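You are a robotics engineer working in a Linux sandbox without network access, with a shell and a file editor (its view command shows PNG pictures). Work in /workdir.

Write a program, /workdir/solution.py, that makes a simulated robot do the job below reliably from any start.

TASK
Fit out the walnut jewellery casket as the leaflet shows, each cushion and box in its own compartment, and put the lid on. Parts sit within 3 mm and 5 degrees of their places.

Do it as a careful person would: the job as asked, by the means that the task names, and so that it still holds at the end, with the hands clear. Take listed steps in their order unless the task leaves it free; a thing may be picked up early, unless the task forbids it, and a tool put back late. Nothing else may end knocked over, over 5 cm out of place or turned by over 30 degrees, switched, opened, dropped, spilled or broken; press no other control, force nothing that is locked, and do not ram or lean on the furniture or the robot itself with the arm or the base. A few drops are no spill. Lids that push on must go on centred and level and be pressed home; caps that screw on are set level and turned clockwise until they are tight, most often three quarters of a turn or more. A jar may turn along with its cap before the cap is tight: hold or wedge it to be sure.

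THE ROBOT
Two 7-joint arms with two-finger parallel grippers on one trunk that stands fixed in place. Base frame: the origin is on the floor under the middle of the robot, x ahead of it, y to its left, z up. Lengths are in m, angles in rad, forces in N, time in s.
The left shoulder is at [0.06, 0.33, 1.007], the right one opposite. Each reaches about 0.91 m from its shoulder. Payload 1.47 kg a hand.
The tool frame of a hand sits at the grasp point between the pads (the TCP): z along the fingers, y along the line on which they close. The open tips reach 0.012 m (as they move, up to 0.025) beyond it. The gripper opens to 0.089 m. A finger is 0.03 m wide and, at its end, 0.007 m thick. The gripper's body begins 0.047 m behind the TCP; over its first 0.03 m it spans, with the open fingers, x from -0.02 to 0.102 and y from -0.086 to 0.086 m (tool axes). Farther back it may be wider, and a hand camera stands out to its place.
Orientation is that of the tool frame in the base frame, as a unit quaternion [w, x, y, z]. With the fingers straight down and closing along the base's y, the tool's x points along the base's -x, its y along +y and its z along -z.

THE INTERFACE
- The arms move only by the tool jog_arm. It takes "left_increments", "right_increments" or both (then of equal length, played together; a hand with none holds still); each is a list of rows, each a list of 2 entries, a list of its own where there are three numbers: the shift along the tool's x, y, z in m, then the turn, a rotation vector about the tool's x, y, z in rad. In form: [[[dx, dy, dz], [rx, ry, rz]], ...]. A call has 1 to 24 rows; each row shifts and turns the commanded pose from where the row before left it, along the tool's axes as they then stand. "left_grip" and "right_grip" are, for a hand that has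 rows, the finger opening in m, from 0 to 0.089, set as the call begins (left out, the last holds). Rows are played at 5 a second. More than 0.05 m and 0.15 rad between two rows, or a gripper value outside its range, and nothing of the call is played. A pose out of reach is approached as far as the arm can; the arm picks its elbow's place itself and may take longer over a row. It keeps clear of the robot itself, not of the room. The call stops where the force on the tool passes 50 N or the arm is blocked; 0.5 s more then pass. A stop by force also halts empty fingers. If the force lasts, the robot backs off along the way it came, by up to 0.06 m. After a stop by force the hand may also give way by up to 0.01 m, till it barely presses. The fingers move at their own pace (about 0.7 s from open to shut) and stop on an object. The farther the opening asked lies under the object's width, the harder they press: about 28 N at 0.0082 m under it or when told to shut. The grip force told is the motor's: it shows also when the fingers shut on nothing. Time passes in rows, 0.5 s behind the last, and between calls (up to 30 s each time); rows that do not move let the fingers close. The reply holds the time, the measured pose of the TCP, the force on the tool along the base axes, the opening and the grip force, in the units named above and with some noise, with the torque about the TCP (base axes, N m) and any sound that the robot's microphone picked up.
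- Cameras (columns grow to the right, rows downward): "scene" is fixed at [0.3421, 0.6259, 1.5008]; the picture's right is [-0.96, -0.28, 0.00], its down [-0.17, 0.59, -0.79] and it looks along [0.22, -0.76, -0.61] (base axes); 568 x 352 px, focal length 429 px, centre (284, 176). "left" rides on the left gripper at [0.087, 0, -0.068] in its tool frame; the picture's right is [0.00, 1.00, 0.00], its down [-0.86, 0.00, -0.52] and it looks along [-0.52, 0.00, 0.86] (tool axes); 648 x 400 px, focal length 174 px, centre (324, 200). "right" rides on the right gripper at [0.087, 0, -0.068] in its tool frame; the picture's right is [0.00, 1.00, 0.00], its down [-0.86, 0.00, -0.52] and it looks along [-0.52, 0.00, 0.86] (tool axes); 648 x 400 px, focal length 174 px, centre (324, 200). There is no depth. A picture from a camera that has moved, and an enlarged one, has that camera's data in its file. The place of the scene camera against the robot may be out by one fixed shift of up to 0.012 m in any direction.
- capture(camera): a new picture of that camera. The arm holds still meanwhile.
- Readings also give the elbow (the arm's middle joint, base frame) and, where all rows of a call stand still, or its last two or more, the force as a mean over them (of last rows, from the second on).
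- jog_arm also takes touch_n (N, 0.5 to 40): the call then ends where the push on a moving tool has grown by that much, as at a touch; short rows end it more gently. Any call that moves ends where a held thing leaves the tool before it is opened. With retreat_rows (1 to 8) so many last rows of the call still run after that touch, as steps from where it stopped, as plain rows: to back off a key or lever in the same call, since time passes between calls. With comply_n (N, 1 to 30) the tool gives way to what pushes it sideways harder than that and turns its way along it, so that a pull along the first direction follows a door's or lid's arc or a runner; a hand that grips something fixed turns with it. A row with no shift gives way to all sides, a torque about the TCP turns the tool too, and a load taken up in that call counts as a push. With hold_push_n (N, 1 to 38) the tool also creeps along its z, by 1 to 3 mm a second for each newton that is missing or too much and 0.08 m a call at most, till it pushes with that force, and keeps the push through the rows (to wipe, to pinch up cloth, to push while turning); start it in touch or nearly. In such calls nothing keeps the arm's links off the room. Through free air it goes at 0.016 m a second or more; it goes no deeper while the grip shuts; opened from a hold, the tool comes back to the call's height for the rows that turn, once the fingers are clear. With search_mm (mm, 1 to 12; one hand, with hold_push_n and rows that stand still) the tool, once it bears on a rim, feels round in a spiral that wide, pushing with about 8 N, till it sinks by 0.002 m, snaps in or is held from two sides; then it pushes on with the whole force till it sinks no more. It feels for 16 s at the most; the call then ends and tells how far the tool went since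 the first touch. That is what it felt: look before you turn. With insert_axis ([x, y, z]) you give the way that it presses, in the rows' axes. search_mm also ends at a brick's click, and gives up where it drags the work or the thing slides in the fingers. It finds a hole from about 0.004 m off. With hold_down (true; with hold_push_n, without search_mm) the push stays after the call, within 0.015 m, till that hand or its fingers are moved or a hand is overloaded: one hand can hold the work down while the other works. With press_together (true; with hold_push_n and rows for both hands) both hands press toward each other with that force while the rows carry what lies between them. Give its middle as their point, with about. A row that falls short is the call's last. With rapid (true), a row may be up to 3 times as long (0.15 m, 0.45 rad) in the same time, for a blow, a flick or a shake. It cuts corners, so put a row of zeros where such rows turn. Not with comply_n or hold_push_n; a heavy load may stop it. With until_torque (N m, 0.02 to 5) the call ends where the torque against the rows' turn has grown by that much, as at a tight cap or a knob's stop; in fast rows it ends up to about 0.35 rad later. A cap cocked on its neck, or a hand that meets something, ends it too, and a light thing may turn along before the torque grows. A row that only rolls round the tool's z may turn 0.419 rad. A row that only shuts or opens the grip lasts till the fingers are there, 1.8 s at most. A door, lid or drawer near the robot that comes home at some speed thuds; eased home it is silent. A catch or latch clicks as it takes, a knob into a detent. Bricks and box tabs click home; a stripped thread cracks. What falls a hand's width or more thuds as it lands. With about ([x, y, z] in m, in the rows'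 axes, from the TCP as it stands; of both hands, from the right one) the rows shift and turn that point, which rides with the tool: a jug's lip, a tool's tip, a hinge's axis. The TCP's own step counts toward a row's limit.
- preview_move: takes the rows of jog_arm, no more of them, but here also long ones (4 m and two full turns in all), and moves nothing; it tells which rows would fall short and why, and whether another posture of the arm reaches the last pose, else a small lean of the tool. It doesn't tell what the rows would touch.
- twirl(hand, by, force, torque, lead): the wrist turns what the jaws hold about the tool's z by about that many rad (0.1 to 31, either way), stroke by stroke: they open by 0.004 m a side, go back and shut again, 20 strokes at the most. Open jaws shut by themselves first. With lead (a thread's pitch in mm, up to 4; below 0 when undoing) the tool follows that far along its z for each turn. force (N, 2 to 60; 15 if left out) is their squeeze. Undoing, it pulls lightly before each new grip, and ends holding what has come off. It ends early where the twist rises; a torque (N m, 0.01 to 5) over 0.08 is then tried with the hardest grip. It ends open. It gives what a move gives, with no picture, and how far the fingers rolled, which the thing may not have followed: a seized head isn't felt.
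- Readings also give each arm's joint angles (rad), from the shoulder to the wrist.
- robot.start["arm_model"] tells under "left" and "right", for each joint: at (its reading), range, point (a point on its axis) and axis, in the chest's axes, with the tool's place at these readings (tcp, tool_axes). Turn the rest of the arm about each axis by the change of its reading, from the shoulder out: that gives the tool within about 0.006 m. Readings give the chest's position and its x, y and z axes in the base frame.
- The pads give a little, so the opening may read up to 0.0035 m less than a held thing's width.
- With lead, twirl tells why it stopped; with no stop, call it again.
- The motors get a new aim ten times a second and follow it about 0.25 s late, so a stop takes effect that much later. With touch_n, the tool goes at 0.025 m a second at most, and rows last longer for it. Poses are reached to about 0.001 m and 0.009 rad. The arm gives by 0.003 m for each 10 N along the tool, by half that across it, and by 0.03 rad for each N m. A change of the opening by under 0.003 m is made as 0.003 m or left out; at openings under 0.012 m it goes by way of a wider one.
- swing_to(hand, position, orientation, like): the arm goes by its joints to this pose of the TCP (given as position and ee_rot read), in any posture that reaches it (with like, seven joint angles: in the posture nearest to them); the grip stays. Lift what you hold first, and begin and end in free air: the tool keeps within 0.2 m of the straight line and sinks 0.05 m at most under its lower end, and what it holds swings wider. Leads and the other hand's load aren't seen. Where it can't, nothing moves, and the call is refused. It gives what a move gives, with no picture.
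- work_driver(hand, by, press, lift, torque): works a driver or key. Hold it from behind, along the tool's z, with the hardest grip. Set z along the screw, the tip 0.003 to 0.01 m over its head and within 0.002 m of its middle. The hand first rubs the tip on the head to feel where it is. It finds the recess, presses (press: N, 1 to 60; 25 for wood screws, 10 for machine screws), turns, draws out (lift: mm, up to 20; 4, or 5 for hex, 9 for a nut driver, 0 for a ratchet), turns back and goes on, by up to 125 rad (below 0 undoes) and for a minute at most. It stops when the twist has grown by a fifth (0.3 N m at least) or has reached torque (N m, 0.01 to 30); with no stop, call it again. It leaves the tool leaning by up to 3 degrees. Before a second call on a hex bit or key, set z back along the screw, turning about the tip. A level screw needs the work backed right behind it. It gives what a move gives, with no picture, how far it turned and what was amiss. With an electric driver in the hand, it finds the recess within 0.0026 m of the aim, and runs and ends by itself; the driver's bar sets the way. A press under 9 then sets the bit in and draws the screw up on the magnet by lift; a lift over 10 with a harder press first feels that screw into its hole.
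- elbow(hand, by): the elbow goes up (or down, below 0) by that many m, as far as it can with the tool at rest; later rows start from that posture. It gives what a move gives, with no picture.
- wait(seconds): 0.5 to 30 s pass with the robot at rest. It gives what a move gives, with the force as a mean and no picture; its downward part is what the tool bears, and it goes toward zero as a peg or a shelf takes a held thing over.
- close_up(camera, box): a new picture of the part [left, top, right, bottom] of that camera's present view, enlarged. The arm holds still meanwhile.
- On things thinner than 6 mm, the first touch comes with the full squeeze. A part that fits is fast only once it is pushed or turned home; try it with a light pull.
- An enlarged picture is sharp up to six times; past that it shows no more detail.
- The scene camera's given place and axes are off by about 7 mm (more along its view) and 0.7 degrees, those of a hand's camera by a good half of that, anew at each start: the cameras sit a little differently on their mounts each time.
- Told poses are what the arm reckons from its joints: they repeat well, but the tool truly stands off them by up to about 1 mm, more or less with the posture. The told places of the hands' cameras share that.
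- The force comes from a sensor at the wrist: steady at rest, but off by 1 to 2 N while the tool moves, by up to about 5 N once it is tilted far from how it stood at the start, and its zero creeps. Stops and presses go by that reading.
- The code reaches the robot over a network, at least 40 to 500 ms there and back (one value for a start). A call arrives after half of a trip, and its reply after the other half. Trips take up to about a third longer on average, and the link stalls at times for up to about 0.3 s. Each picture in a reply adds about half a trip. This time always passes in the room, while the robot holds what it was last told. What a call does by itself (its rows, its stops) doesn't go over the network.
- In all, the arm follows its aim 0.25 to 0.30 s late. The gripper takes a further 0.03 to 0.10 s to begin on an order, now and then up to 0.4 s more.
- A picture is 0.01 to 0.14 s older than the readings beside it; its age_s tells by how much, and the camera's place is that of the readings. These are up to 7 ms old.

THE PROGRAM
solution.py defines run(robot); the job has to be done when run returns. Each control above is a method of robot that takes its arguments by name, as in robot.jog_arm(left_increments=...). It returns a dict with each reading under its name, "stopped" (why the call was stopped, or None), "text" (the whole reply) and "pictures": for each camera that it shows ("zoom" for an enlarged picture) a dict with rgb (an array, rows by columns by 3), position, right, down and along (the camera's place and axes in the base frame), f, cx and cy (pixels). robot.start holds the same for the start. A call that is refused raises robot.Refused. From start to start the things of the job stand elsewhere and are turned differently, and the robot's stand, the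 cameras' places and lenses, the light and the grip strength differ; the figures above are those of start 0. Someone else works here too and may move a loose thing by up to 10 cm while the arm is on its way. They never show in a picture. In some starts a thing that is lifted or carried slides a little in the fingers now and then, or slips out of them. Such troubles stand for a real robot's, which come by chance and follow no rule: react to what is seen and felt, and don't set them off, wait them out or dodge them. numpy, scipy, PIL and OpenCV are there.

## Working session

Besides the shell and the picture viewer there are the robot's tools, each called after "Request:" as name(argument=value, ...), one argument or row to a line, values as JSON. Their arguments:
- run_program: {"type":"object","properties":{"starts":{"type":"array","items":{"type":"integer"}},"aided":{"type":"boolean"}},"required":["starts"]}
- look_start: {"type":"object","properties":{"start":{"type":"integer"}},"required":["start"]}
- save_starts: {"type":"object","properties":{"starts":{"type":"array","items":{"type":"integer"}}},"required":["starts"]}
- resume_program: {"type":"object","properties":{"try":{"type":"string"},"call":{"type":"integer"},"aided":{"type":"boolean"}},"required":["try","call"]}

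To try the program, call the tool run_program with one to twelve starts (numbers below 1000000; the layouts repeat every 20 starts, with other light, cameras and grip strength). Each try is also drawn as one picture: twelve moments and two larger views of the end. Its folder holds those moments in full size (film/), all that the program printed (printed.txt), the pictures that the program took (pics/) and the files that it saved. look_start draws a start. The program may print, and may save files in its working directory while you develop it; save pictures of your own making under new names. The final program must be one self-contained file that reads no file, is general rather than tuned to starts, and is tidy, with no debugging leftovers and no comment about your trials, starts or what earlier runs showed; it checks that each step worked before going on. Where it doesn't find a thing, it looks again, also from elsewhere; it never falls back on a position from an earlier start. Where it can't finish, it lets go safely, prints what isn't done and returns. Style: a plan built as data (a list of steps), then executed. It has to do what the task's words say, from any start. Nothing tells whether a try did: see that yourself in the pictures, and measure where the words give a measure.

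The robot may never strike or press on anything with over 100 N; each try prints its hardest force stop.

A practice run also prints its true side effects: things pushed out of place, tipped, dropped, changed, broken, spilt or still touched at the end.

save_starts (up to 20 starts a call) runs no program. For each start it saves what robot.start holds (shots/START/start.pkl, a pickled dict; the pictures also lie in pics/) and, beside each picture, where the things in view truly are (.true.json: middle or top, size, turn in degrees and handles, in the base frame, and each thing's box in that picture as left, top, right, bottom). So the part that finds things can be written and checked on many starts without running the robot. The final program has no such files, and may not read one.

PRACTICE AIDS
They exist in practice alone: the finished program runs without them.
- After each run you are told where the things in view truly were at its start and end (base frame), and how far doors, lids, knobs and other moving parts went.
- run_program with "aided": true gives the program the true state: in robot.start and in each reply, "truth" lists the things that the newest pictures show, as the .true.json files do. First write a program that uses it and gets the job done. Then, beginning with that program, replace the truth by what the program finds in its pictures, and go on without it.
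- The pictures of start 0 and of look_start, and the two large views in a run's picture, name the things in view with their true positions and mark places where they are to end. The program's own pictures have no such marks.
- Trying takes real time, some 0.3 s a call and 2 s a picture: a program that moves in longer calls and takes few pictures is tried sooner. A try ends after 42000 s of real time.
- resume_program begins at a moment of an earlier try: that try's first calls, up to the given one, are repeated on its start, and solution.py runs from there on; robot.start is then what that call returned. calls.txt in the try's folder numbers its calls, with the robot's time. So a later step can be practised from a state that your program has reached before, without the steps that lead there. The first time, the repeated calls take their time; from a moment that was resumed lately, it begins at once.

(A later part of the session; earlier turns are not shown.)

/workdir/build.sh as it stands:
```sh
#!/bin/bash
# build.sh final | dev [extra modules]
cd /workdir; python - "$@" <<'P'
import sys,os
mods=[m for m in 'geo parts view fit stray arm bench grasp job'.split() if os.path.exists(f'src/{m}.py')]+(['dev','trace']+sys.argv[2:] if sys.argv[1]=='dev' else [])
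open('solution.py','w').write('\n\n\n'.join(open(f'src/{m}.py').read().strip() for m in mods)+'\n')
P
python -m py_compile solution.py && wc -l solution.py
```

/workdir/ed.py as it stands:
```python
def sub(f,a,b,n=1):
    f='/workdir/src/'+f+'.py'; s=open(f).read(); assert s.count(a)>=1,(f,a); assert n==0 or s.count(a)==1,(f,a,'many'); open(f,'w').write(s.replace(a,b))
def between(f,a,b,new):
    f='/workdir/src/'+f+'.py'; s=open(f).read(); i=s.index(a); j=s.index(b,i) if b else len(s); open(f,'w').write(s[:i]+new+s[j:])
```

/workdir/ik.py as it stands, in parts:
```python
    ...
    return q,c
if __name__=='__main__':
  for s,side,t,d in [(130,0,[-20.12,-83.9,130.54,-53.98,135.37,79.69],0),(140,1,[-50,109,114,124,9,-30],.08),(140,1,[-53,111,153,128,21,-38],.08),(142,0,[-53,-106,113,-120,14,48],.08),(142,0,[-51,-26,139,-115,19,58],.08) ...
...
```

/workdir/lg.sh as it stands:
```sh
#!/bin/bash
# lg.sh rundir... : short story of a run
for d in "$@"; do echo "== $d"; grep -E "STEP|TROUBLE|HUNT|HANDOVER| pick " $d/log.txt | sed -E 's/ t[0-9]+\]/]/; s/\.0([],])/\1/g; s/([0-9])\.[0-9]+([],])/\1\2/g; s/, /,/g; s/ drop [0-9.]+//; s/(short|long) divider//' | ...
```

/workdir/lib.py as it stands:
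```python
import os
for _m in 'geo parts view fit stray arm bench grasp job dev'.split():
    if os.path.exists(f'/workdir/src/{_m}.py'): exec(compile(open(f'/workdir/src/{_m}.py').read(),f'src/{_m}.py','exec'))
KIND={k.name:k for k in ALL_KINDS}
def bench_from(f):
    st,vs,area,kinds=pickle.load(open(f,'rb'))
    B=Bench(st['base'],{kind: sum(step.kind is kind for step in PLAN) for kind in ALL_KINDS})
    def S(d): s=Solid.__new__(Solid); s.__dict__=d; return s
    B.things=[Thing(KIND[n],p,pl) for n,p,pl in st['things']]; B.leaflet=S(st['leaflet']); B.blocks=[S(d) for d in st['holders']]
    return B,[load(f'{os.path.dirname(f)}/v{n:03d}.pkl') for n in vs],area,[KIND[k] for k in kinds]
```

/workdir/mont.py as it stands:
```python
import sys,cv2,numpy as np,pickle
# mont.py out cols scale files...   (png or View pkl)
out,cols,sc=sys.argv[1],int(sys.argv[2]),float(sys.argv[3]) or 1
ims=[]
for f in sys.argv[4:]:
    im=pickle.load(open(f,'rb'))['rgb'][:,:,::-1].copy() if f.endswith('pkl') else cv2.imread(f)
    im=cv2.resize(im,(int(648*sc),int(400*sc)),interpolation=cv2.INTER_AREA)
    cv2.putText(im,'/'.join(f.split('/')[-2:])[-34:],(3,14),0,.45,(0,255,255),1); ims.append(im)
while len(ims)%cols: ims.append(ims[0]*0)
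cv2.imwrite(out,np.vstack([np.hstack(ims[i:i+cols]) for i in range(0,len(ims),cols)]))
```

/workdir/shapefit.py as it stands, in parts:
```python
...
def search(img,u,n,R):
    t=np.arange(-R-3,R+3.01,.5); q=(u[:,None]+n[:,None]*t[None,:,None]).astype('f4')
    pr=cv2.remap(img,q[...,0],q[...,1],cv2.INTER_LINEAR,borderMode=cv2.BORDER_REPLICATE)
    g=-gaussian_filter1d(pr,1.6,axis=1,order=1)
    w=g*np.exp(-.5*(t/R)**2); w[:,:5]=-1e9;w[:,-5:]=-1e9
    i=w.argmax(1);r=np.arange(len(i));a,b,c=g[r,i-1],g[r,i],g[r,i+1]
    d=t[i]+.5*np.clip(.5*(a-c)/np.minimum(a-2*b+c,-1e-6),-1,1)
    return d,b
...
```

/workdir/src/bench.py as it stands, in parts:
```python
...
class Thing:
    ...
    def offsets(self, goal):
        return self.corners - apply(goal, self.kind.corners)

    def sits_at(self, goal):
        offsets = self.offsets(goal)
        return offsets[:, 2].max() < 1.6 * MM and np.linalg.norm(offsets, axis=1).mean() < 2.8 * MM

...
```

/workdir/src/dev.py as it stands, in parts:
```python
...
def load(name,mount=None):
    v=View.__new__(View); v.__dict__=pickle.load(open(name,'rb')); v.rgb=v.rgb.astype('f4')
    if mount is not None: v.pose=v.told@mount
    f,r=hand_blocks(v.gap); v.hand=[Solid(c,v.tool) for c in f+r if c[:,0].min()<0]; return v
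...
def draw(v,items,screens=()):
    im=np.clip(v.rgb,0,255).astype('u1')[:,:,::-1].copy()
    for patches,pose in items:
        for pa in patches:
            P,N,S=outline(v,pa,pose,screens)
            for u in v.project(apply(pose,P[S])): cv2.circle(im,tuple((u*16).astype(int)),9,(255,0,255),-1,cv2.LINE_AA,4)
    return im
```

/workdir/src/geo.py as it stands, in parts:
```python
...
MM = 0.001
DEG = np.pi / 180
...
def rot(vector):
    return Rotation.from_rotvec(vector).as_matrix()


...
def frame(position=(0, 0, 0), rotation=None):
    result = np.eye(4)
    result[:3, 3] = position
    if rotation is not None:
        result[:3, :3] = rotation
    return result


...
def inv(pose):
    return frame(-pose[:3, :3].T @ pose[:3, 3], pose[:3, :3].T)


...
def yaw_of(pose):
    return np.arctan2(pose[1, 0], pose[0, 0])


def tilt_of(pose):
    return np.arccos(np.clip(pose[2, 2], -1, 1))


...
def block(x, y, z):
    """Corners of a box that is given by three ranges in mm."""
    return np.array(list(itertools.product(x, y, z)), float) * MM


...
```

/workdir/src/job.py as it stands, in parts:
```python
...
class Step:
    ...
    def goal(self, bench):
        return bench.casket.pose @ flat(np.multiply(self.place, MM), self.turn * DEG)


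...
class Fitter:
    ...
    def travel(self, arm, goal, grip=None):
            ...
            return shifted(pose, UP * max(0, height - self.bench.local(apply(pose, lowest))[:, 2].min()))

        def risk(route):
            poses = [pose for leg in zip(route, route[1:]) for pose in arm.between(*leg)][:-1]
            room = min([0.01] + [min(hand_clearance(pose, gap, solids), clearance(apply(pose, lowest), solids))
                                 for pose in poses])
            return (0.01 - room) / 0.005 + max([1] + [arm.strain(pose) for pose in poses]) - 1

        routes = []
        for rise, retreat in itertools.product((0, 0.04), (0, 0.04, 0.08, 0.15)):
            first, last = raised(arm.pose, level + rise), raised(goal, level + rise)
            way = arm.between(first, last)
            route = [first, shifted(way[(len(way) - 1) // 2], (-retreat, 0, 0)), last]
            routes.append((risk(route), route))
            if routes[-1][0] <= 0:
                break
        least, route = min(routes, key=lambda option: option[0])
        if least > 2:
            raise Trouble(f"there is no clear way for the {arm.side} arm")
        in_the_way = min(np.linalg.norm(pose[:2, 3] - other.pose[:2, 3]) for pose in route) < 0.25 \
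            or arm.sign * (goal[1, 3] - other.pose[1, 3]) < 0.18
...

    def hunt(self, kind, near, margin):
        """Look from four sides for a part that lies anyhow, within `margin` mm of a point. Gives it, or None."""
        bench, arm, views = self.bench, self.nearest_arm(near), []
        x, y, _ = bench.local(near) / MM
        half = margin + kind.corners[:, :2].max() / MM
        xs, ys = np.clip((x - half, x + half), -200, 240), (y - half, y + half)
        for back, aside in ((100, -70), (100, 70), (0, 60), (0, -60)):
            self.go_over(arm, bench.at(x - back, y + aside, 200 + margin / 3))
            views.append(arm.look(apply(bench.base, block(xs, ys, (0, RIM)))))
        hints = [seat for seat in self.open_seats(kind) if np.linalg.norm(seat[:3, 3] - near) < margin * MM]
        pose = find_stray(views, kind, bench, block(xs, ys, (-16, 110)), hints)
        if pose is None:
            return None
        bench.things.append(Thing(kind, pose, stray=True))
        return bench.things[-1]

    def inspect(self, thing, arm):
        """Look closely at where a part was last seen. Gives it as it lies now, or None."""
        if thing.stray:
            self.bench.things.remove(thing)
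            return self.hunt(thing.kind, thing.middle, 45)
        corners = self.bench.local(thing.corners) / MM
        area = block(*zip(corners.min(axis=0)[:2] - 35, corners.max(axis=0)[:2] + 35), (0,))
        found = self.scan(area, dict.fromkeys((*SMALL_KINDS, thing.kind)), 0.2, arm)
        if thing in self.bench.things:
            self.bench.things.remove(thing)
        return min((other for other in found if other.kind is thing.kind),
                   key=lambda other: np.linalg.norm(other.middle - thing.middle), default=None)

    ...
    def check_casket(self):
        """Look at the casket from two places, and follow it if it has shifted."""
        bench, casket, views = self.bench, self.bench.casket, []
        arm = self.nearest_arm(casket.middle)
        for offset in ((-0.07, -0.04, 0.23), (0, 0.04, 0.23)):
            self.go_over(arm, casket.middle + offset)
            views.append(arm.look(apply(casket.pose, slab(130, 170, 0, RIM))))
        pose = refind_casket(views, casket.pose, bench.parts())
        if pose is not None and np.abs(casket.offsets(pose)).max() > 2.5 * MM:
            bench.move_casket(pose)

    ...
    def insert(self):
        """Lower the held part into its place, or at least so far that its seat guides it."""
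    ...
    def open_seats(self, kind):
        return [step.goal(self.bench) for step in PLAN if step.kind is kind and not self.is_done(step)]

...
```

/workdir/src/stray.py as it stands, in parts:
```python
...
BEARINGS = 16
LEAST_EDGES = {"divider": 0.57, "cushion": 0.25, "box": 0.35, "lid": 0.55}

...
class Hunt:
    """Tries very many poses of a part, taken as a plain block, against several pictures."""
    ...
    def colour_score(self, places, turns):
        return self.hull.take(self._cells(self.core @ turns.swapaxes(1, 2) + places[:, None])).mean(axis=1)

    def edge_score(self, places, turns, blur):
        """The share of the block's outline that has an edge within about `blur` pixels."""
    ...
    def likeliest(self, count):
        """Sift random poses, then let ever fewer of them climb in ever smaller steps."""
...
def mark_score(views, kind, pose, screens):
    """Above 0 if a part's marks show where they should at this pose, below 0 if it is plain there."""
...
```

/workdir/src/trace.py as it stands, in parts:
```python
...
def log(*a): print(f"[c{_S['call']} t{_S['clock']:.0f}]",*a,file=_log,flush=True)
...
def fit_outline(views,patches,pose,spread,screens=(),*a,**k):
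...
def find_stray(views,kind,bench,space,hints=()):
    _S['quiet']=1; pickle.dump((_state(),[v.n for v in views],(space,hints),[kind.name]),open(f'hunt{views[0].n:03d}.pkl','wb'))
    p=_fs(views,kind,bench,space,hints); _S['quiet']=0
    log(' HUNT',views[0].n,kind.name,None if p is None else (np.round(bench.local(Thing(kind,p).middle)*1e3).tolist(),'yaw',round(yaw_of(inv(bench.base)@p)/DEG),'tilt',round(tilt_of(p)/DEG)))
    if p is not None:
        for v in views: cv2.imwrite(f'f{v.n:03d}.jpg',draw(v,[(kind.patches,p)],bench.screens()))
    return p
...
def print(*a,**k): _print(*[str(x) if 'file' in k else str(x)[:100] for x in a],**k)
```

```bash
cd /workdir && ./lg.sh runs/020_start143 | sed -n '/STEP lid/,$p' | head -8; grep -A40 "DROP at 0.79" runs/020_start143/log.txt | grep -v " q " | cut -c1-150 | head -20; ./lg.sh runs/020_start144 | sed -n '/STEP red cushion,front/,$p' | head -22;  ./lg.sh runs/020_start145 | sed -n '/STEP blue cushion,front/,$p' | head -8; ./lg.sh runs/020_start146 | sed -n '/STEP blue cushion,back/,/STEP blue cushion,front/p'
```

```text
[c696] STEP lid,on the rim
[c701]  pick lid[10,255,0,0,0,0] left at [0,0,44] head 0 lean 0 w 0.022 0.036
[c715] TROUBLE DROP at 0.79
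[c726]  HUNT 229 lid ([2,54,49],'yaw',-1,'tilt',2)
[c730] TROUBLE casket moved [-0,0,1,0,-0,-0]
[c738]  HUNT 235 lid ([1,54,49],'yaw',179,'tilt',2)
[c738]  pick lid[1,54,43,0,-3,179] left at [0,0,44] head 60 lean 0 w 0.022 0.036
[c779] TROUBLE the lid does not sit in its place
[c715 t1289] TROUBLE DROP at 0.79
[c726 t1304]  HUNT 229 lid ([2.0, 54.0, 49.0], 'yaw', -1, 'tilt', 2)
[c730 t1317]     fit [233, 234] casket q0.96 s0.31 [-0.23, 0.6, 1.03, 0.68, -0.23, -0.05]
[c730 t1317] TROUBLE casket moved [-0.23, 0.6, 1.03, 0.68, -0.23, -0.05]
[c738 t1328]  HUNT 235 lid ([1.0, 54.0, 49.0], 'yaw', 179, 'tilt', 2)
[c738 t1328]  pick lid[1, 54, 43, 0, -3, 179] left at [0.0, 0.0, 44.0] head 60 lean 0 w 0.022 0.036 drop 0.0
[c740 t1340]     fit [239]  q0.94 s0.84 [-0.05, -0.5, -0.42, -0.19, 0.11, 0.06]
[c743 t1345]   feel False left [-0.1, 0.21, 0.23] F [0.0, -0.2, -0.2] T [0.04, 0.01, 0.02]
[c744 t1345]     fit [240]  q0.92 s0.74 [0.1, 0.5, -0.02, -0.1, 0.04, 0.1]
[c746 t1348]  picked gap 0.0216 22.1 F [0.5, -0.1, -0.6]
[c750 t1359]     fit [241] casket q0.00 s0.00 [0.0, 0.0, 0.0, 0.0, 0.0, 0.0]
[c750 t1359]     fit [241]  q0.91 s0.73 [-0.12, -1.07, 0.51, 0.09, -0.11, -0.04]
[c750 t1359]     fit [241]  q0.88 s0.73 [-0.0, -0.09, 0.06, 0.07, -0.08, -0.04]
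[c750 t1359]   held vs goal [-0.16, -0.55, 37.87, 0.04, -0.05, -0.26] slip [-0.12, -1.17, 0.57, 0.16, -0.18, -0.07]
[c755 t1365]     fit [242] casket q0.00 s0.00 [0.0, 0.0, 0.0, 0.0, 0.0, 0.0]
[c755 t1365]     fit [242]  q0.94 s0.73 [-0.45, 0.15, -0.09, -0.21, 0.1, 0.08]
[c755 t1365]     fit [242]  q0.88 s0.73 [0.0, -0.05, 0.03, 0.04, -0.04, -0.02]
[c755 t1365]   held vs goal [-0.01, 0.63, 8.99, -0.24, 0.47, 0.27] slip [-0.57, -1.07, 0.51, -0.02, -0.12, -0.02]
[c760 t1371]     fit [243] casket q0.00 s0.00 [0.0, 0.0, 0.0, 0.0, 0.0, 0.0]
[c760 t1371]     fit [243]  q0.93 s0.73 [0.36, -0.17, -0.12, 0.04, -0.02, -0.02]
[c381] STEP red cushion,front left
[c385]  pick red cushion[-97,-325,-1,0,0,0] right at [-0,0,45] head 0 lean 10 w 0.043000000000000003 0.057
[c398] TROUBLE DROP at 0.85
[c411]  HUNT 135 red cushion ([-30,26,42],'yaw',-1,'tilt',28)
[c423]  HUNT 141 red cushion ([-33,26,41],'yaw',0,'tilt',154)
[c423]  HANDOVER [-41,-49,151,87,76,-61] [-48,-110,148,-77,83,54]
[c424]  pick red cushion[-26,26,54,-175,0,40] left at [-0,0,-16] head 180 lean 15 w 0.043000000000000003 0.057
[c440]  pick red cushion[-44,-69,150,71,58,-77] right at [-1,0,46] head 0 lean 20 w 0.043000000000000003 0.057
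[c458] TROUBLE the red cushion does not show in the fingers
[c475]  HUNT 153 red cushion ([-107,51,15],'yaw',0,'tilt',178)
[c489]  HUNT 159 red cushion ([-107,51,14],'yaw',-180,'tilt',180)
[c489]  HANDOVER [-39,-51,128,83,-54,31] [-50,-108,121,-52,102,88]
[c490]  pick red cushion[-107,51,29,0,180,0] left at [-0,0,-13] head 0 lean 0 w 0.043000000000000003 0.057
[c506]  pick red cushion[-41,-64,128,66,100,-94] right at [-1,0,46] head 0 lean 20 w 0.043000000000000003 0.057
[c535] STEP teal box,front,second from the left
[c540]  pick teal box[-122,130,0,0,0,171] left at [0,0,47] head 75 lean 0 w 0.0128 0.0268
[c554] TROUBLE DROP at 0.90
[c565]  HUNT 179 teal box ([-29,24,44],'yaw',-150,'tilt',75)
[c577]  HUNT 185 teal box ([-29,24,44],'yaw',-150,'tilt',75)
[c577]  HANDOVER [-58,104,101,142,13,2] [-31,55,98,-132,53,2]
[c579]  pick teal box[-35,31,41,-68,83,-141] left at [19,-36,10] head 180 lean 0 w 0.0195 0.0335
[c593]  pick teal box[-37,94,67,-9,77,-153] right at [2,-2,51] head 135 lean 27 w 0.0128 0.0268
[c246] STEP blue cushion,front right
[c254]  HUNT 85 blue cushion ([25,-127,21],'yaw',180,'tilt',90)
[c254]  HANDOVER [-46,-100,102,-101,105,32] [-43,-59,97,142,-0,14]
[c256]  pick blue cushion[25,-112,21,1,-127,127] right at [-0,-35,25] head -90 lean 15 w 0.0555 0.0695
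[c272]  pick blue cushion[-43,-87,62,-36,-2,-3] left at [-0,0,45] head 0 lean 10 w 0.043000000000000003 0.057
[c289] TROUBLE DROP at 0.59
[c303]  HUNT 95 blue cushion ([-30,-73,41],'yaw',-3,'tilt',19)
[c319]  HUNT 101 blue cushion None
[c248] STEP blue cushion,back right
[c252]  pick blue cushion[-19,-403,0,0,0,100] right at [0,-0,45] head 180 lean 10 w 0.043000000000000003 0.057
[c267] TROUBLE DROP at 0.94
[c279]  HUNT 87 blue cushion ([32,-70,27],'yaw',-180,'tilt',90)
[c291]  HUNT 93 blue cushion ([32,-70,28],'yaw',0,'tilt',90)
[c291]  HANDOVER [-31,101,125,66,116,-81] [-58,58,124,109,90,90]
[c292]  pick blue cushion[32,-84,28,-90,0,0] left at [-0,-43,15] head 180 lean 0 w 0.029500000000000002 0.0435
[c301] TROUBLE the fingers did not close on the blue cushion
[c310]  HUNT 99 blue cushion ([32,-68,28],'yaw',0,'tilt',90)
[c310]  HANDOVER [-41,55,109,-139,0,-8] [-48,104,90,96,112,-41]
[c311]  pick blue cushion[32,-83,28,-90,0,0] right at [-1,-46,15] head 180 lean 15 w 0.029500000000000002 0.0435
[c320] TROUBLE the fingers did not close on the blue cushion
[c330]  HUNT 105 blue cushion ([32,-72,27],'yaw',180,'tilt',90)
[c330]  HANDOVER [-32,23,122,71,121,-84] [-57,-23,127,102,103,89]
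[c331]  pick blue cushion[32,-87,27,-1,-127,-127] left at [1,46,15] head 180 lean 15 w 0.029500000000000002 0.0435
[c340] TROUBLE the fingers did not close on the blue cushion
[c349]  HUNT 111 blue cushion ([32,-77,28],'yaw',180,'tilt',90)
[c349]  HANDOVER [-49,105,129,82,125,-56] [-40,54,120,-134,7,1]
[c350]  pick blue cushion[32,-92,28,-1,-127,-127] left at [-0,40,15] head 90 lean 0 w 0.0555 0.0635
[c365]  pick blue cushion[-59,88,90,49,26,4] right at [-2,0,47] head 0 lean 27 w 0.043000000000000003 0.057
[c393] STEP blue cushion,front right
```

```bash
cd /workdir && grep -A60 "DROP at 0.79" runs/020_start143/log.txt | grep -E "lies|feel|TROUB" | cut -c1-150 | head -12; ./lg.sh runs/020_start144 | sed -n '/STEP yellow/,$p' | head -5; grep -B25 "c458.*TROUB" runs/020_start144/log.txt | grep -E "held|feel|casket"| cut -c1-150;  grep -A12 "c440.*pick" runs/020_start144/log.txt | cut -c1-150; R=runs/020_start145; Q=runs/020_start146; python - <<'E'
from lib import *
for r,ns in (('145',(101,102,103)),):
    for n in ns: cv2.imwrite(f'v/t{n}.jpg',draw(load(f'runs/020_start{r}/v{n:03d}.pkl'),[]))
E
python mont.py v/a.png 3 0.7 $R/f095.jpg v/t101.jpg v/t103.jpg $Q/f093.jpg $Q/f098.jpg $Q/f116.jpg runs/020_start144/f15[12].jpg
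```

```text
[c715 t1289] TROUBLE DROP at 0.79
[c730 t1317] TROUBLE casket moved [-0.23, 0.6, 1.03, 0.68, -0.23, -0.05]
[c743 t1345]   feel False left [-0.1, 0.21, 0.23] F [0.0, -0.2, -0.2] T [0.04, 0.01, 0.02]
[c761 t1373]   feel False left [-0.05, 0.47, -1.79] F [-0.4, 0.9, 1.9] T [0.06, 0.13, 0.0] part [0.64, -0.2, -0.71, 0.1, -0.33, -0.09]
[c765 t1381]    stop left stopped in row 16 (left hand): the force on the tool changed by as much as was asked; the commanded pose now lies on the row
[c765 t1381]   feel True left [0.64, 0.47, -30.41] F [-0.2, 0.1, 0.5] T [0.01, 0.0, 0.03]
[c767 t1383]   lies [0.02, -0.55, -0.74, -1.16, 0.43, 0.09]
[c769 t1387]    stop left stopped in row 11 (left hand): the force on the tool changed by as much as was asked; the commanded pose now lies on the row
[c769 t1387]   feel True left [0.82, 0.65, -30.44] F [-0.1, 0.6, 0.4] T [-0.06, 0.04, 0.02]
[c771 t1389]   lies [-0.18, -0.64, -0.43, -1.18, 0.41, 0.09]
[c773 t1394]    stop left stopped in row 14 (left hand): the force on the tool changed by as much as was asked; the commanded pose now lies on the row
[c773 t1394]   feel True left [0.16, 0.4, -30.04] F [-0.3, 0.3, 0.6] T [-0.03, -0.01, 0.03]
[c619] STEP yellow box,back,third from the left
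[c625]  pick yellow box[-108,196,1,0,0,90] left at [0,0,49] head -90 lean 10 w 0.0128 0.0268
[c639] TROUBLE DROP at 0.38
[c652]  HUNT 205 yellow box None
[c669]  HUNT 213 yellow box None
[c457 t777]     fit [151] casket q0.90 s0.75 [0.01, 0.57, 0.02, 0.06, -0.0, -0.04]
[c458 t777]     fit [152] casket q0.92 s0.36 [0.5, 2.23, 0.26, 0.05, -0.18, 0.03]
[c440 t743]  pick red cushion[-44, -69, 150, 71, 58, -77] right at [-1.0, 0.0, 46.0] head 0 lean 20 w 0.043000000000000003 0.057 drop 0.0209
[c441 t745]    q right [-0.2, 0.4, 0.3, 1.8, 1.2, 1.1, 1.0]
[c442 t745]     fit [149]  q0.87 s1.00 [-1.32, -0.82, -3.11, -3.56, 0.21, 0.24]
[c445 t750]   feel False left [0.29, -0.11, 0.41] F [-0.1, 0.1, 0.0] T [-0.02, -0.02, -0.01] part [-2.78, -1.01, 26.76, -177.89, -0.33, -8.06]
[c446 t750]     fit [150]  q0.75 s1.00 [-0.19, -0.07, 0.55, 0.05, 0.01, -0.12]
[c448 t753]  picked gap 0.0429 27.0 F [-0.2, 0.6, 0.3]
[c453 t765]    square left [-0.3, -0.8, 0.0, 2.4, 0.1, 1.4, -0.3]
[c455 t774]    q right [0.7, 0.7, 0.1, 1.2, -0.4, 1.0, 0.8]
[c456 t777]    q left [-0.1, -0.6, -0.0, 2.7, 0.5, 0.6, -0.3]
[c457 t777]     fit [151] casket q0.90 s0.75 [0.01, 0.57, 0.02, 0.06, -0.0, -0.04]
[c458 t777]     fit [152] casket q0.92 s0.36 [0.5, 2.23, 0.26, 0.05, -0.18, 0.03]
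[c458 t777]     fit [151, 152]  q0.28 s0.92 [0.89, -0.18, 0.65, -0.0, 3.97, -0.07]
[c458 t777]     fit [151, 152]  q0.29 s0.93 [0.86, -0.15, 4.55, -0.0, 3.88, -0.12]
```

View /workdir/v/a.png

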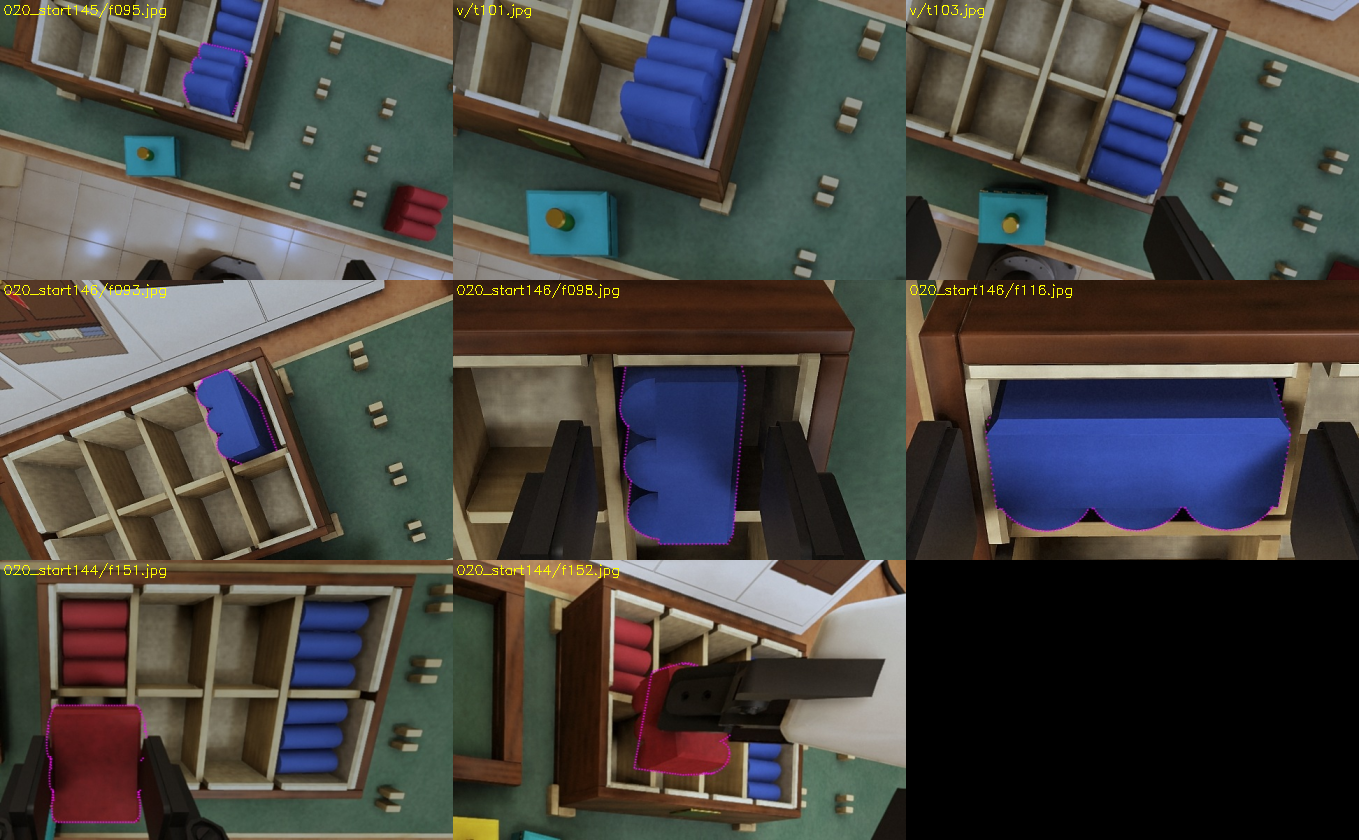

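```bash
cd /workdir && export OMP_NUM_THREADS=1 OPENBLAS_NUM_THREADS=1 && cat > t15.py <<'E'
from lib import *
import sys,glob,time
def options(f,extra=()):
    B,views,(space,hints),(kind,)=bench_from(f)
    hunt, screens, out = Hunt(views, kind, B, space), B.screens(), []
    roughs = hunt.likeliest(4) + [hint @ frame(hunt.middle) for hint in [*hints,*extra]]
    for rough, roll in itertools.product(roughs, (0, np.pi)):
        pose = rough @ frame(rotation=rot([roll, 0, 0])) @ frame(-hunt.middle)
        fit = fit_outline(views, kind.patches, pose, (6, 6, 6, 10, 10, 10), screens, (6, 4, 2.5, 1.5, 1, 0.7), rough)
        local = np.float32([inv(B.base) @ fit.pose @ frame(hunt.middle)])
        colour = hunt.colour_score(local[:, :3, 3], local[:, :3, :3])[0]
        edges = hunt.edge_score(local[:, :3, 3], local[:, :3, :3], 2)[0]
        marks = mark_score(views, kind, fit.pose, screens)
        qs=[round(fit_outline([v],kind.patches,fit.pose,(.01,)*6,screens,(.7,)).quality,2) for v in views]
        out.append((fit.quality+colour+edges+2*marks,f"{np.round(local[0,:3,3]*1e3).astype(int).tolist()} yaw {yaw_of(local[0])/DEG:.0f} tilt {tilt_of(fit.pose)/DEG:.0f} q{fit.quality:.2f} c{colour:.2f} e{edges:.2f} m{marks:.2f} {np.array(qs)}"))
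    return sorted(out,reverse=True)
if __name__=='__main__':
    for f in sys.argv[1:]:
        print(f)
        for s,t in options(f)[:6]: print('  ',round(s,2),t)
E
python t15.py runs/020_start145/hunt095.pkl runs/020_start145/hunt101.pkl > /tmp/a.txt & python t15.py runs/020_start144/hunt135.pkl runs/020_start144/hunt141.pkl; wait; cat /tmp/a.txt; R=runs/020_start144; python mont.py v/a.png 4 0.6 $R/f13[5-8].jpg $R/f14[1-4].jpg
```

```text
runs/020_start144/hunt135.pkl
   2.45 [-29, 26, 41] yaw 179 tilt 28 q0.84 c0.98 e0.32 m0.16 [0.85 0.89 0.8  0.72]
   2.31 [-30, 26, 42] yaw 179 tilt 28 q0.70 c0.98 e0.31 m0.16 [0.82 0.92 0.9  0.85]
   2.06 [-33, 26, 39] yaw -1 tilt 4 q0.44 c0.97 e0.35 m0.15 [0.51 0.51 0.48 0.71]
   1.87 [-32, 26, 33] yaw -0 tilt 173 q0.55 c0.98 e0.34 m0.00 [0.68 0.61 0.43 0.56]
   1.75 [-33, 25, 40] yaw -179 tilt 156 q0.41 c0.98 e0.36 m0.00 [0.8  0.41 0.71 0.88]
   1.74 [-33, 25, 39] yaw -180 tilt 159 q0.39 c0.98 e0.37 m0.00 [0.73 0.42 0.6  0.85]
runs/020_start144/hunt141.pkl
   2.35 [-30, 26, 42] yaw 180 tilt 28 q0.73 c0.98 e0.24 m0.20 [0.94 0.98 0.93 0.66]
   1.83 [-33, 26, 41] yaw -179 tilt 154 q0.49 c0.98 e0.36 m0.00 [0.46 0.48 0.69 0.69]
runs/020_start145/hunt095.pkl
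   2.44 [-30, -73, 41] yaw -3 tilt 20 q0.60 c0.98 e0.37 m0.25 [0.66 0.62 0.76 0.87]
   2.41 [-30, -73, 42] yaw 177 tilt 20 q0.56 c0.98 e0.37 m0.25 [0.64 0.58 0.77 0.87]
   2.2 [-31, -73, 42] yaw -2 tilt 19 q0.34 c0.98 e0.38 m0.25 [0.44 0.46 0.82 0.61]
   1.85 [-33, -77, 32] yaw -179 tilt 76 q0.27 c0.98 e0.39 m0.11 [0.23 0.28 0.49 0.51]
   1.84 [-32, -74, 37] yaw 0 tilt 168 q0.46 c0.98 e0.41 m0.00 [0.53 0.48 0.75 0.66]
   1.73 [-33, -73, 39] yaw 178 tilt 164 q0.31 c0.98 e0.44 m0.00 [0.3  0.51 0.89 0.65]
runs/020_start145/hunt101.pkl
   2.36 [-30, -73, 42] yaw -2 tilt 21 q0.59 c0.98 e0.25 m0.27 [0.7  0.59 0.67 0.87]
   2.36 [-30, -73, 42] yaw 178 tilt 21 q0.59 c0.98 e0.25 m0.27 [0.7  0.59 0.67 0.88]
   2.36 [-30, -73, 42] yaw -2 tilt 21 q0.60 c0.98 e0.24 m0.27 [0.72 0.6  0.64 0.91]
   1.69 [-33, -73, 40] yaw -3 tilt 159 q0.31 c0.98 e0.40 m0.00 [0.3  0.43 0.65 0.45]
   1.62 [-32, -73, 38] yaw -1 tilt 165 q0.30 c0.98 e0.35 m0.00 [0.33 0.35 0.67 0.49]
   1.56 [-33, -73, 40] yaw 178 tilt 160 q0.22 c0.98 e0.37 m0.00 [0.27 0.38 0.65 0.44]
```

View /workdir/v/a.png

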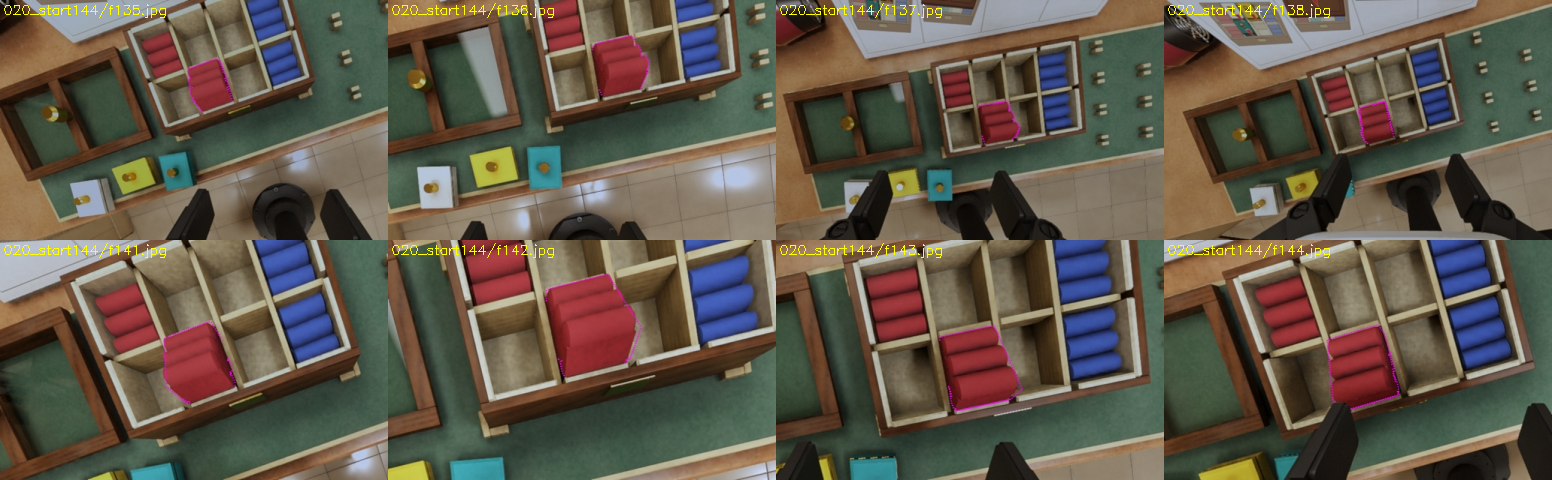

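```bash
cd /workdir && export OMP_NUM_THREADS=1 OPENBLAS_NUM_THREADS=1 && grep -A200 "HUNT 101" runs/020_start145/log.txt | grep -E "HUNT|scan" | cut -c1-150; python t15.py $(ls runs/020_start145/hunt1*.pkl | sed -n 2,3p)
```

```text
[c319 t572]  HUNT 101 blue cushion None
[c328 t592]  HUNT 105 blue cushion ([-30.0, -73.0, 42.0], 'yaw', -3, 'tilt', 20)
[c337 t614]  HUNT 109 blue cushion None
[c342 t628]  scan [113, 114] 3s teal box[-117, -10, 0, 0, 0, 105]
[c351 t645]  HUNT 115 blue cushion ([-30.0, -73.0, 42.0], 'yaw', 178, 'tilt', 21)
[c362 t677]  HUNT 119 blue cushion None
[c367 t691]  scan [123, 124] 3s red cushion[-98, -325, 0, 0, 0, -4] teal box[-117, -10, 0, 0, 0, 105]
[c376 t709]  HUNT 125 blue cushion ([-31.0, -73.0, 42.0], 'yaw', 179, 'tilt', 22)
[c385 t731]  HUNT 129 blue cushion None
[c389 t742]  scan [133, 134] 2s lid[10, 255, 0, 0, 0, 0] teal box[-117, -10, 0, 0, 0, 105] yellow box[-128, 238, 0, 0, 0, 75] white box[-113, 328, 0, 
[c398 t757]  HUNT 135 blue cushion None
[c402 t768]  scan [139, 140] 3s red cushion[-97, -325, 0, 0, 0, 0] red cushion[16, -434, -2, 10, -22, 134]
[c410 t781]  HUNT 141 blue cushion None
[c414 t791]  scan [145, 146] 1s lid[10, 255, 0, 0, 0, 0] yellow box[-128, 238, 0, 0, 0, 75] white box[-113, 328, 0, 0, 0, 99]
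[c422 t802]  HUNT 147 blue cushion None
[c426 t809]  scan [151, 152] 2s red cushion[15, -434, 0, 8, -21, 134] red cushion[-98, -325, 0, 0, 0, 0]
[c434 t821]  HUNT 153 blue cushion None
[c438 t828]  scan [157, 158] 2s lid[11, 254, 0, 0, 0, 0] white box[-113, 328, 0, 0, 0, 99]
[c446 t840]  HUNT 159 blue cushion None
runs/020_start145/hunt105.pkl
   2.37 [-30, -73, 42] yaw -3 tilt 21 q0.55 c0.98 e0.36 m0.25 [0.58 0.56 0.83 0.86]
   2.33 [-30, -73, 42] yaw 177 tilt 21 q0.51 c0.98 e0.35 m0.24 [0.63 0.49 0.83 0.93]
   2.27 [-31, -73, 42] yaw -3 tilt 18 q0.44 c0.98 e0.35 m0.25 [0.48 0.59 0.8  0.85]
   1.77 [-33, -74, 38] yaw 1 tilt 167 q0.42 c0.98 e0.37 m0.00 [0.48 0.63 0.78 0.59]
   1.76 [-33, -73, 40] yaw -2 tilt 162 q0.37 c0.98 e0.42 m0.00 [0.39 0.6  0.88 0.74]
   1.62 [-33, -73, 40] yaw 178 tilt 159 q0.23 c0.98 e0.42 m0.00 [0.28 0.6  0.87 0.72]
runs/020_start145/hunt109.pkl
   2.38 [-30, -73, 42] yaw 178 tilt 21 q0.62 c0.98 e0.24 m0.27 [0.74 0.62 0.73 0.85]
   2.37 [-30, -73, 42] yaw 178 tilt 21 q0.62 c0.98 e0.23 m0.27 [0.73 0.63 0.72 0.85]
   2.35 [-30, -73, 42] yaw -2 tilt 21 q0.60 c0.98 e0.24 m0.27 [0.72 0.62 0.73 0.85]
   1.61 [-33, -73, 38] yaw -1 tilt 166 q0.27 c0.98 e0.37 m0.00 [0.14 0.33 0.63 0.54]
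   1.6 [-33, -73, 38] yaw 179 tilt 165 q0.25 c0.98 e0.37 m0.00 [0.22 0.38 0.64 0.52]
   1.58 [-33, -73, 41] yaw 178 tilt 160 q0.25 c0.98 e0.35 m0.00 [0.32 0.44 0.63 0.41]
```

```bash
cd /workdir && export OMP_NUM_THREADS=1 OPENBLAS_NUM_THREADS=1 && cat > st.py <<'E'
import re,sys,glob,numpy as np,collections
np.set_printoptions(precision=2,suppress=True,linewidth=150)
D=collections.defaultdict(list);Q=collections.defaultdict(list)
for f in [f for p in sys.argv[1:] for f in sorted(glob.glob(f'runs/{p}*/log.txt'))]:
    form=None;q=None
    L=open(f).read().split('\n')
    for i,l in enumerate(L):
        if 'STEP' in l: form=re.search('(long|short|cushion|box|lid)',l).group(1)
        m=re.search(r'fit \[.*\]  q([\d.]+) s([\d.]+)',l)
        if m: q=float(m.group(1))
        m2=re.search(r'fit \[.*\] casket q([\d.]+) s([\d.]+)',l)
        if m2 and float(m2.group(2))>.3: Q[form,'casket'].append(float(m2.group(1)))
        if ' lies ' in l: D[form].append(eval(l.split('lies')[1])); Q[form,'lies'].append(q)
        if 'held vs' in l: Q[form,'held'].append(q)
        if 'picked' in l: Q[form,'pick'].append(q)
for k,v in D.items():
    v=np.array(v); print(k,len(v),'p5',np.percentile(v,5,axis=0),'p50',np.median(v,axis=0),'p95',np.percentile(v,95,axis=0))
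for k,v in sorted(Q.items()): print(k,len(v),np.sort(v)[:5],np.median(v))
E
python st.py 016 018 019 020
```

```text
Traceback (most recent call last):
  File "/workdir/st.py", line 13, in <module>
    if ' lies ' in l: D[form].append(eval(l.split('lies')[1])); Q[form,'lies'].append(q)
                                     ~~~~^^^^^^^^^^^^^^^^^^^^
  File "<string>", line 1
    on the row's line, as far along as the tool got [] F [0.2, 0.2, -0.3] gap 0.0049
              ^
SyntaxError: unterminated string literal (detected at line 1)
```

```bash
cd /workdir && sed -i "s/if ' lies ' in l/if ' lies [' in l/" st.py && python st.py 016 018 019 020
```

```text
long 17 p5 [-0.09 -0.53 -0.25 -0.76 -0.12 -0.18] p50 [ 0.04  0.09  0.   -0.2   0.1  -0.02] p95 [0.12 0.44 0.13 0.46 0.19 0.24]
short 46 p5 [-0.03 -0.49 -0.11 -1.56 -0.07 -0.27] p50 [-0.01 -0.04 -0.02 -0.24  0.02  0.04] p95 [0.01 0.68 0.06 1.14 0.11 0.42]
cushion 34 p5 [-0.66 -1.03 -0.56 -2.68 -1.09 -0.8 ] p50 [ 0.01 -0.17 -0.01 -0.09  0.04  0.14] p95 [0.55 0.68 0.41 2.46 0.69 1.49]
box 23 p5 [-0.94 -1.26 -0.42 -1.12 -0.52 -0.92] p50 [-0.12 -0.33  0.09  0.76  0.07  0.01] p95 [0.31 1.06 0.56 1.43 1.6  1.06]
lid 34 p5 [-0.21 -1.67 -0.54 -1.15 -0.02 -0.06] p50 [ 1.12 -1.23 -0.36 -0.88  0.38  0.03] p95 [1.95 0.43 0.49 0.03 0.42 0.12]
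('box', 'casket') 160 [0.85 0.85 0.85 0.85 0.86] 0.93
('box', 'held') 53 [0.54 0.58 0.64 0.66 0.66] 0.84
('box', 'lies') 23 [0.08 0.31 0.34 0.37 0.39] 0.82
('box', 'pick') 31 [0.69 0.71 0.77 0.84 0.85] 0.9
('cushion', 'casket') 249 [0.67 0.68 0.69 0.75 0.82] 0.91
('cushion', 'held') 84 [0.62 0.65 0.67 0.68 0.69] 0.805
('cushion', 'lies') 34 [0.09 0.55 0.71 0.72 0.72] 0.815
('cushion', 'pick') 55 [0.66 0.75 0.79 0.8  0.84] 0.98
('lid', 'casket') 58 [0.   0.   0.   0.   0.04] 0.15
('lid', 'held') 15 [0.87 0.88 0.88 0.88 0.89] 0.92
('lid', 'lies') 34 [0.92 0.93 0.93 0.95 0.95] 0.97
('lid', 'pick') 8 [0.89 0.9  0.9  0.9  0.91] 0.905
('long', 'casket') 129 [0.67 0.72 0.74 0.78 0.8 ] 0.91
('long', 'held') 45 [0.65 0.65 0.66 0.66 0.67] 0.8
('long', 'lies') 17 [0.91 0.92 0.92 0.92 0.92] 0.94
('long', 'pick') 27 [0.6  0.73 0.77 0.78 0.79] 0.91
('short', 'casket') 467 [0.04 0.04 0.04 0.05 0.05] 0.89
('short', 'held') 180 [0.54 0.55 0.55 0.56 0.57] 0.83
('short', 'lies') 46 [0.8  0.85 0.88 0.89 0.89] 0.96
('short', 'pick') 99 [0.58 0.63 0.63 0.65 0.65] 0.98
```

```bash
cd /workdir && export OMP_NUM_THREADS=1 OPENBLAS_NUM_THREADS=1 && python - <<'E'
from ed import *
sub('stray','"cushion": 0.25, "box": 0.35','"cushion": 0.12, "box": 0.3')
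sub('bench','''        return offsets[:, 2].max() < 1.6 * MM and np.linalg.norm(offsets, axis=1).mean() < 2.8 * MM''',
'''        return offsets[:, 2].max() < 2.3 * MM and offsets[:, 2].mean() < 1.2 * MM \\
            and np.linalg.norm(offsets, axis=1).mean() < 2.8 * MM''')
sub('job','.max() > 2.5 * MM:\n            bench.move','.max() > 5 * MM:\n            bench.move')
sub('job','def hunt(self, kind, near, margin):','def hunt(self, kind, near, margin, *hints):')
sub('job','''        hints = [seat for seat in self.open_seats(kind) if np.linalg.norm(seat[:3, 3] - near) < margin * MM]
        pose = find_stray(views, kind, bench, block(xs, ys, (-16, 110)), hints)''','''        seats = [seat for seat in self.open_seats(kind) if np.linalg.norm(seat[:3, 3] - near) < margin * MM]
        pose = find_stray(views, kind, bench, block(xs, ys, (-16, 110)), [*hints, *seats])''')
sub('job','self.hunt(thing.kind, thing.middle, 45)','self.hunt(thing.kind, thing.middle, 45, thing.pose)')
sub('job','''        routes = []
        for rise, retreat in itertools.product((0, 0.04), (0, 0.04, 0.08, 0.15)):
''','''        routes, detours = [], [0, -0.04, -0.08, -0.15]
        if carried:     # a part that slips should not land by the table's edge
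            ends = self.bench.local([arm.pose[:3, 3], goal[:3, 3]])
            detours.insert(0, np.clip(-ends[:, 0].mean(), 0, 0.4 * np.ptp(ends[:, 1])))
        for rise, detour in itertools.product((0, 0.04), detours):
''')
sub('job','(-retreat, 0, 0)','(detour, 0, 0)')
E
./build.sh dev drops
```

```text
2028 solution.py
```

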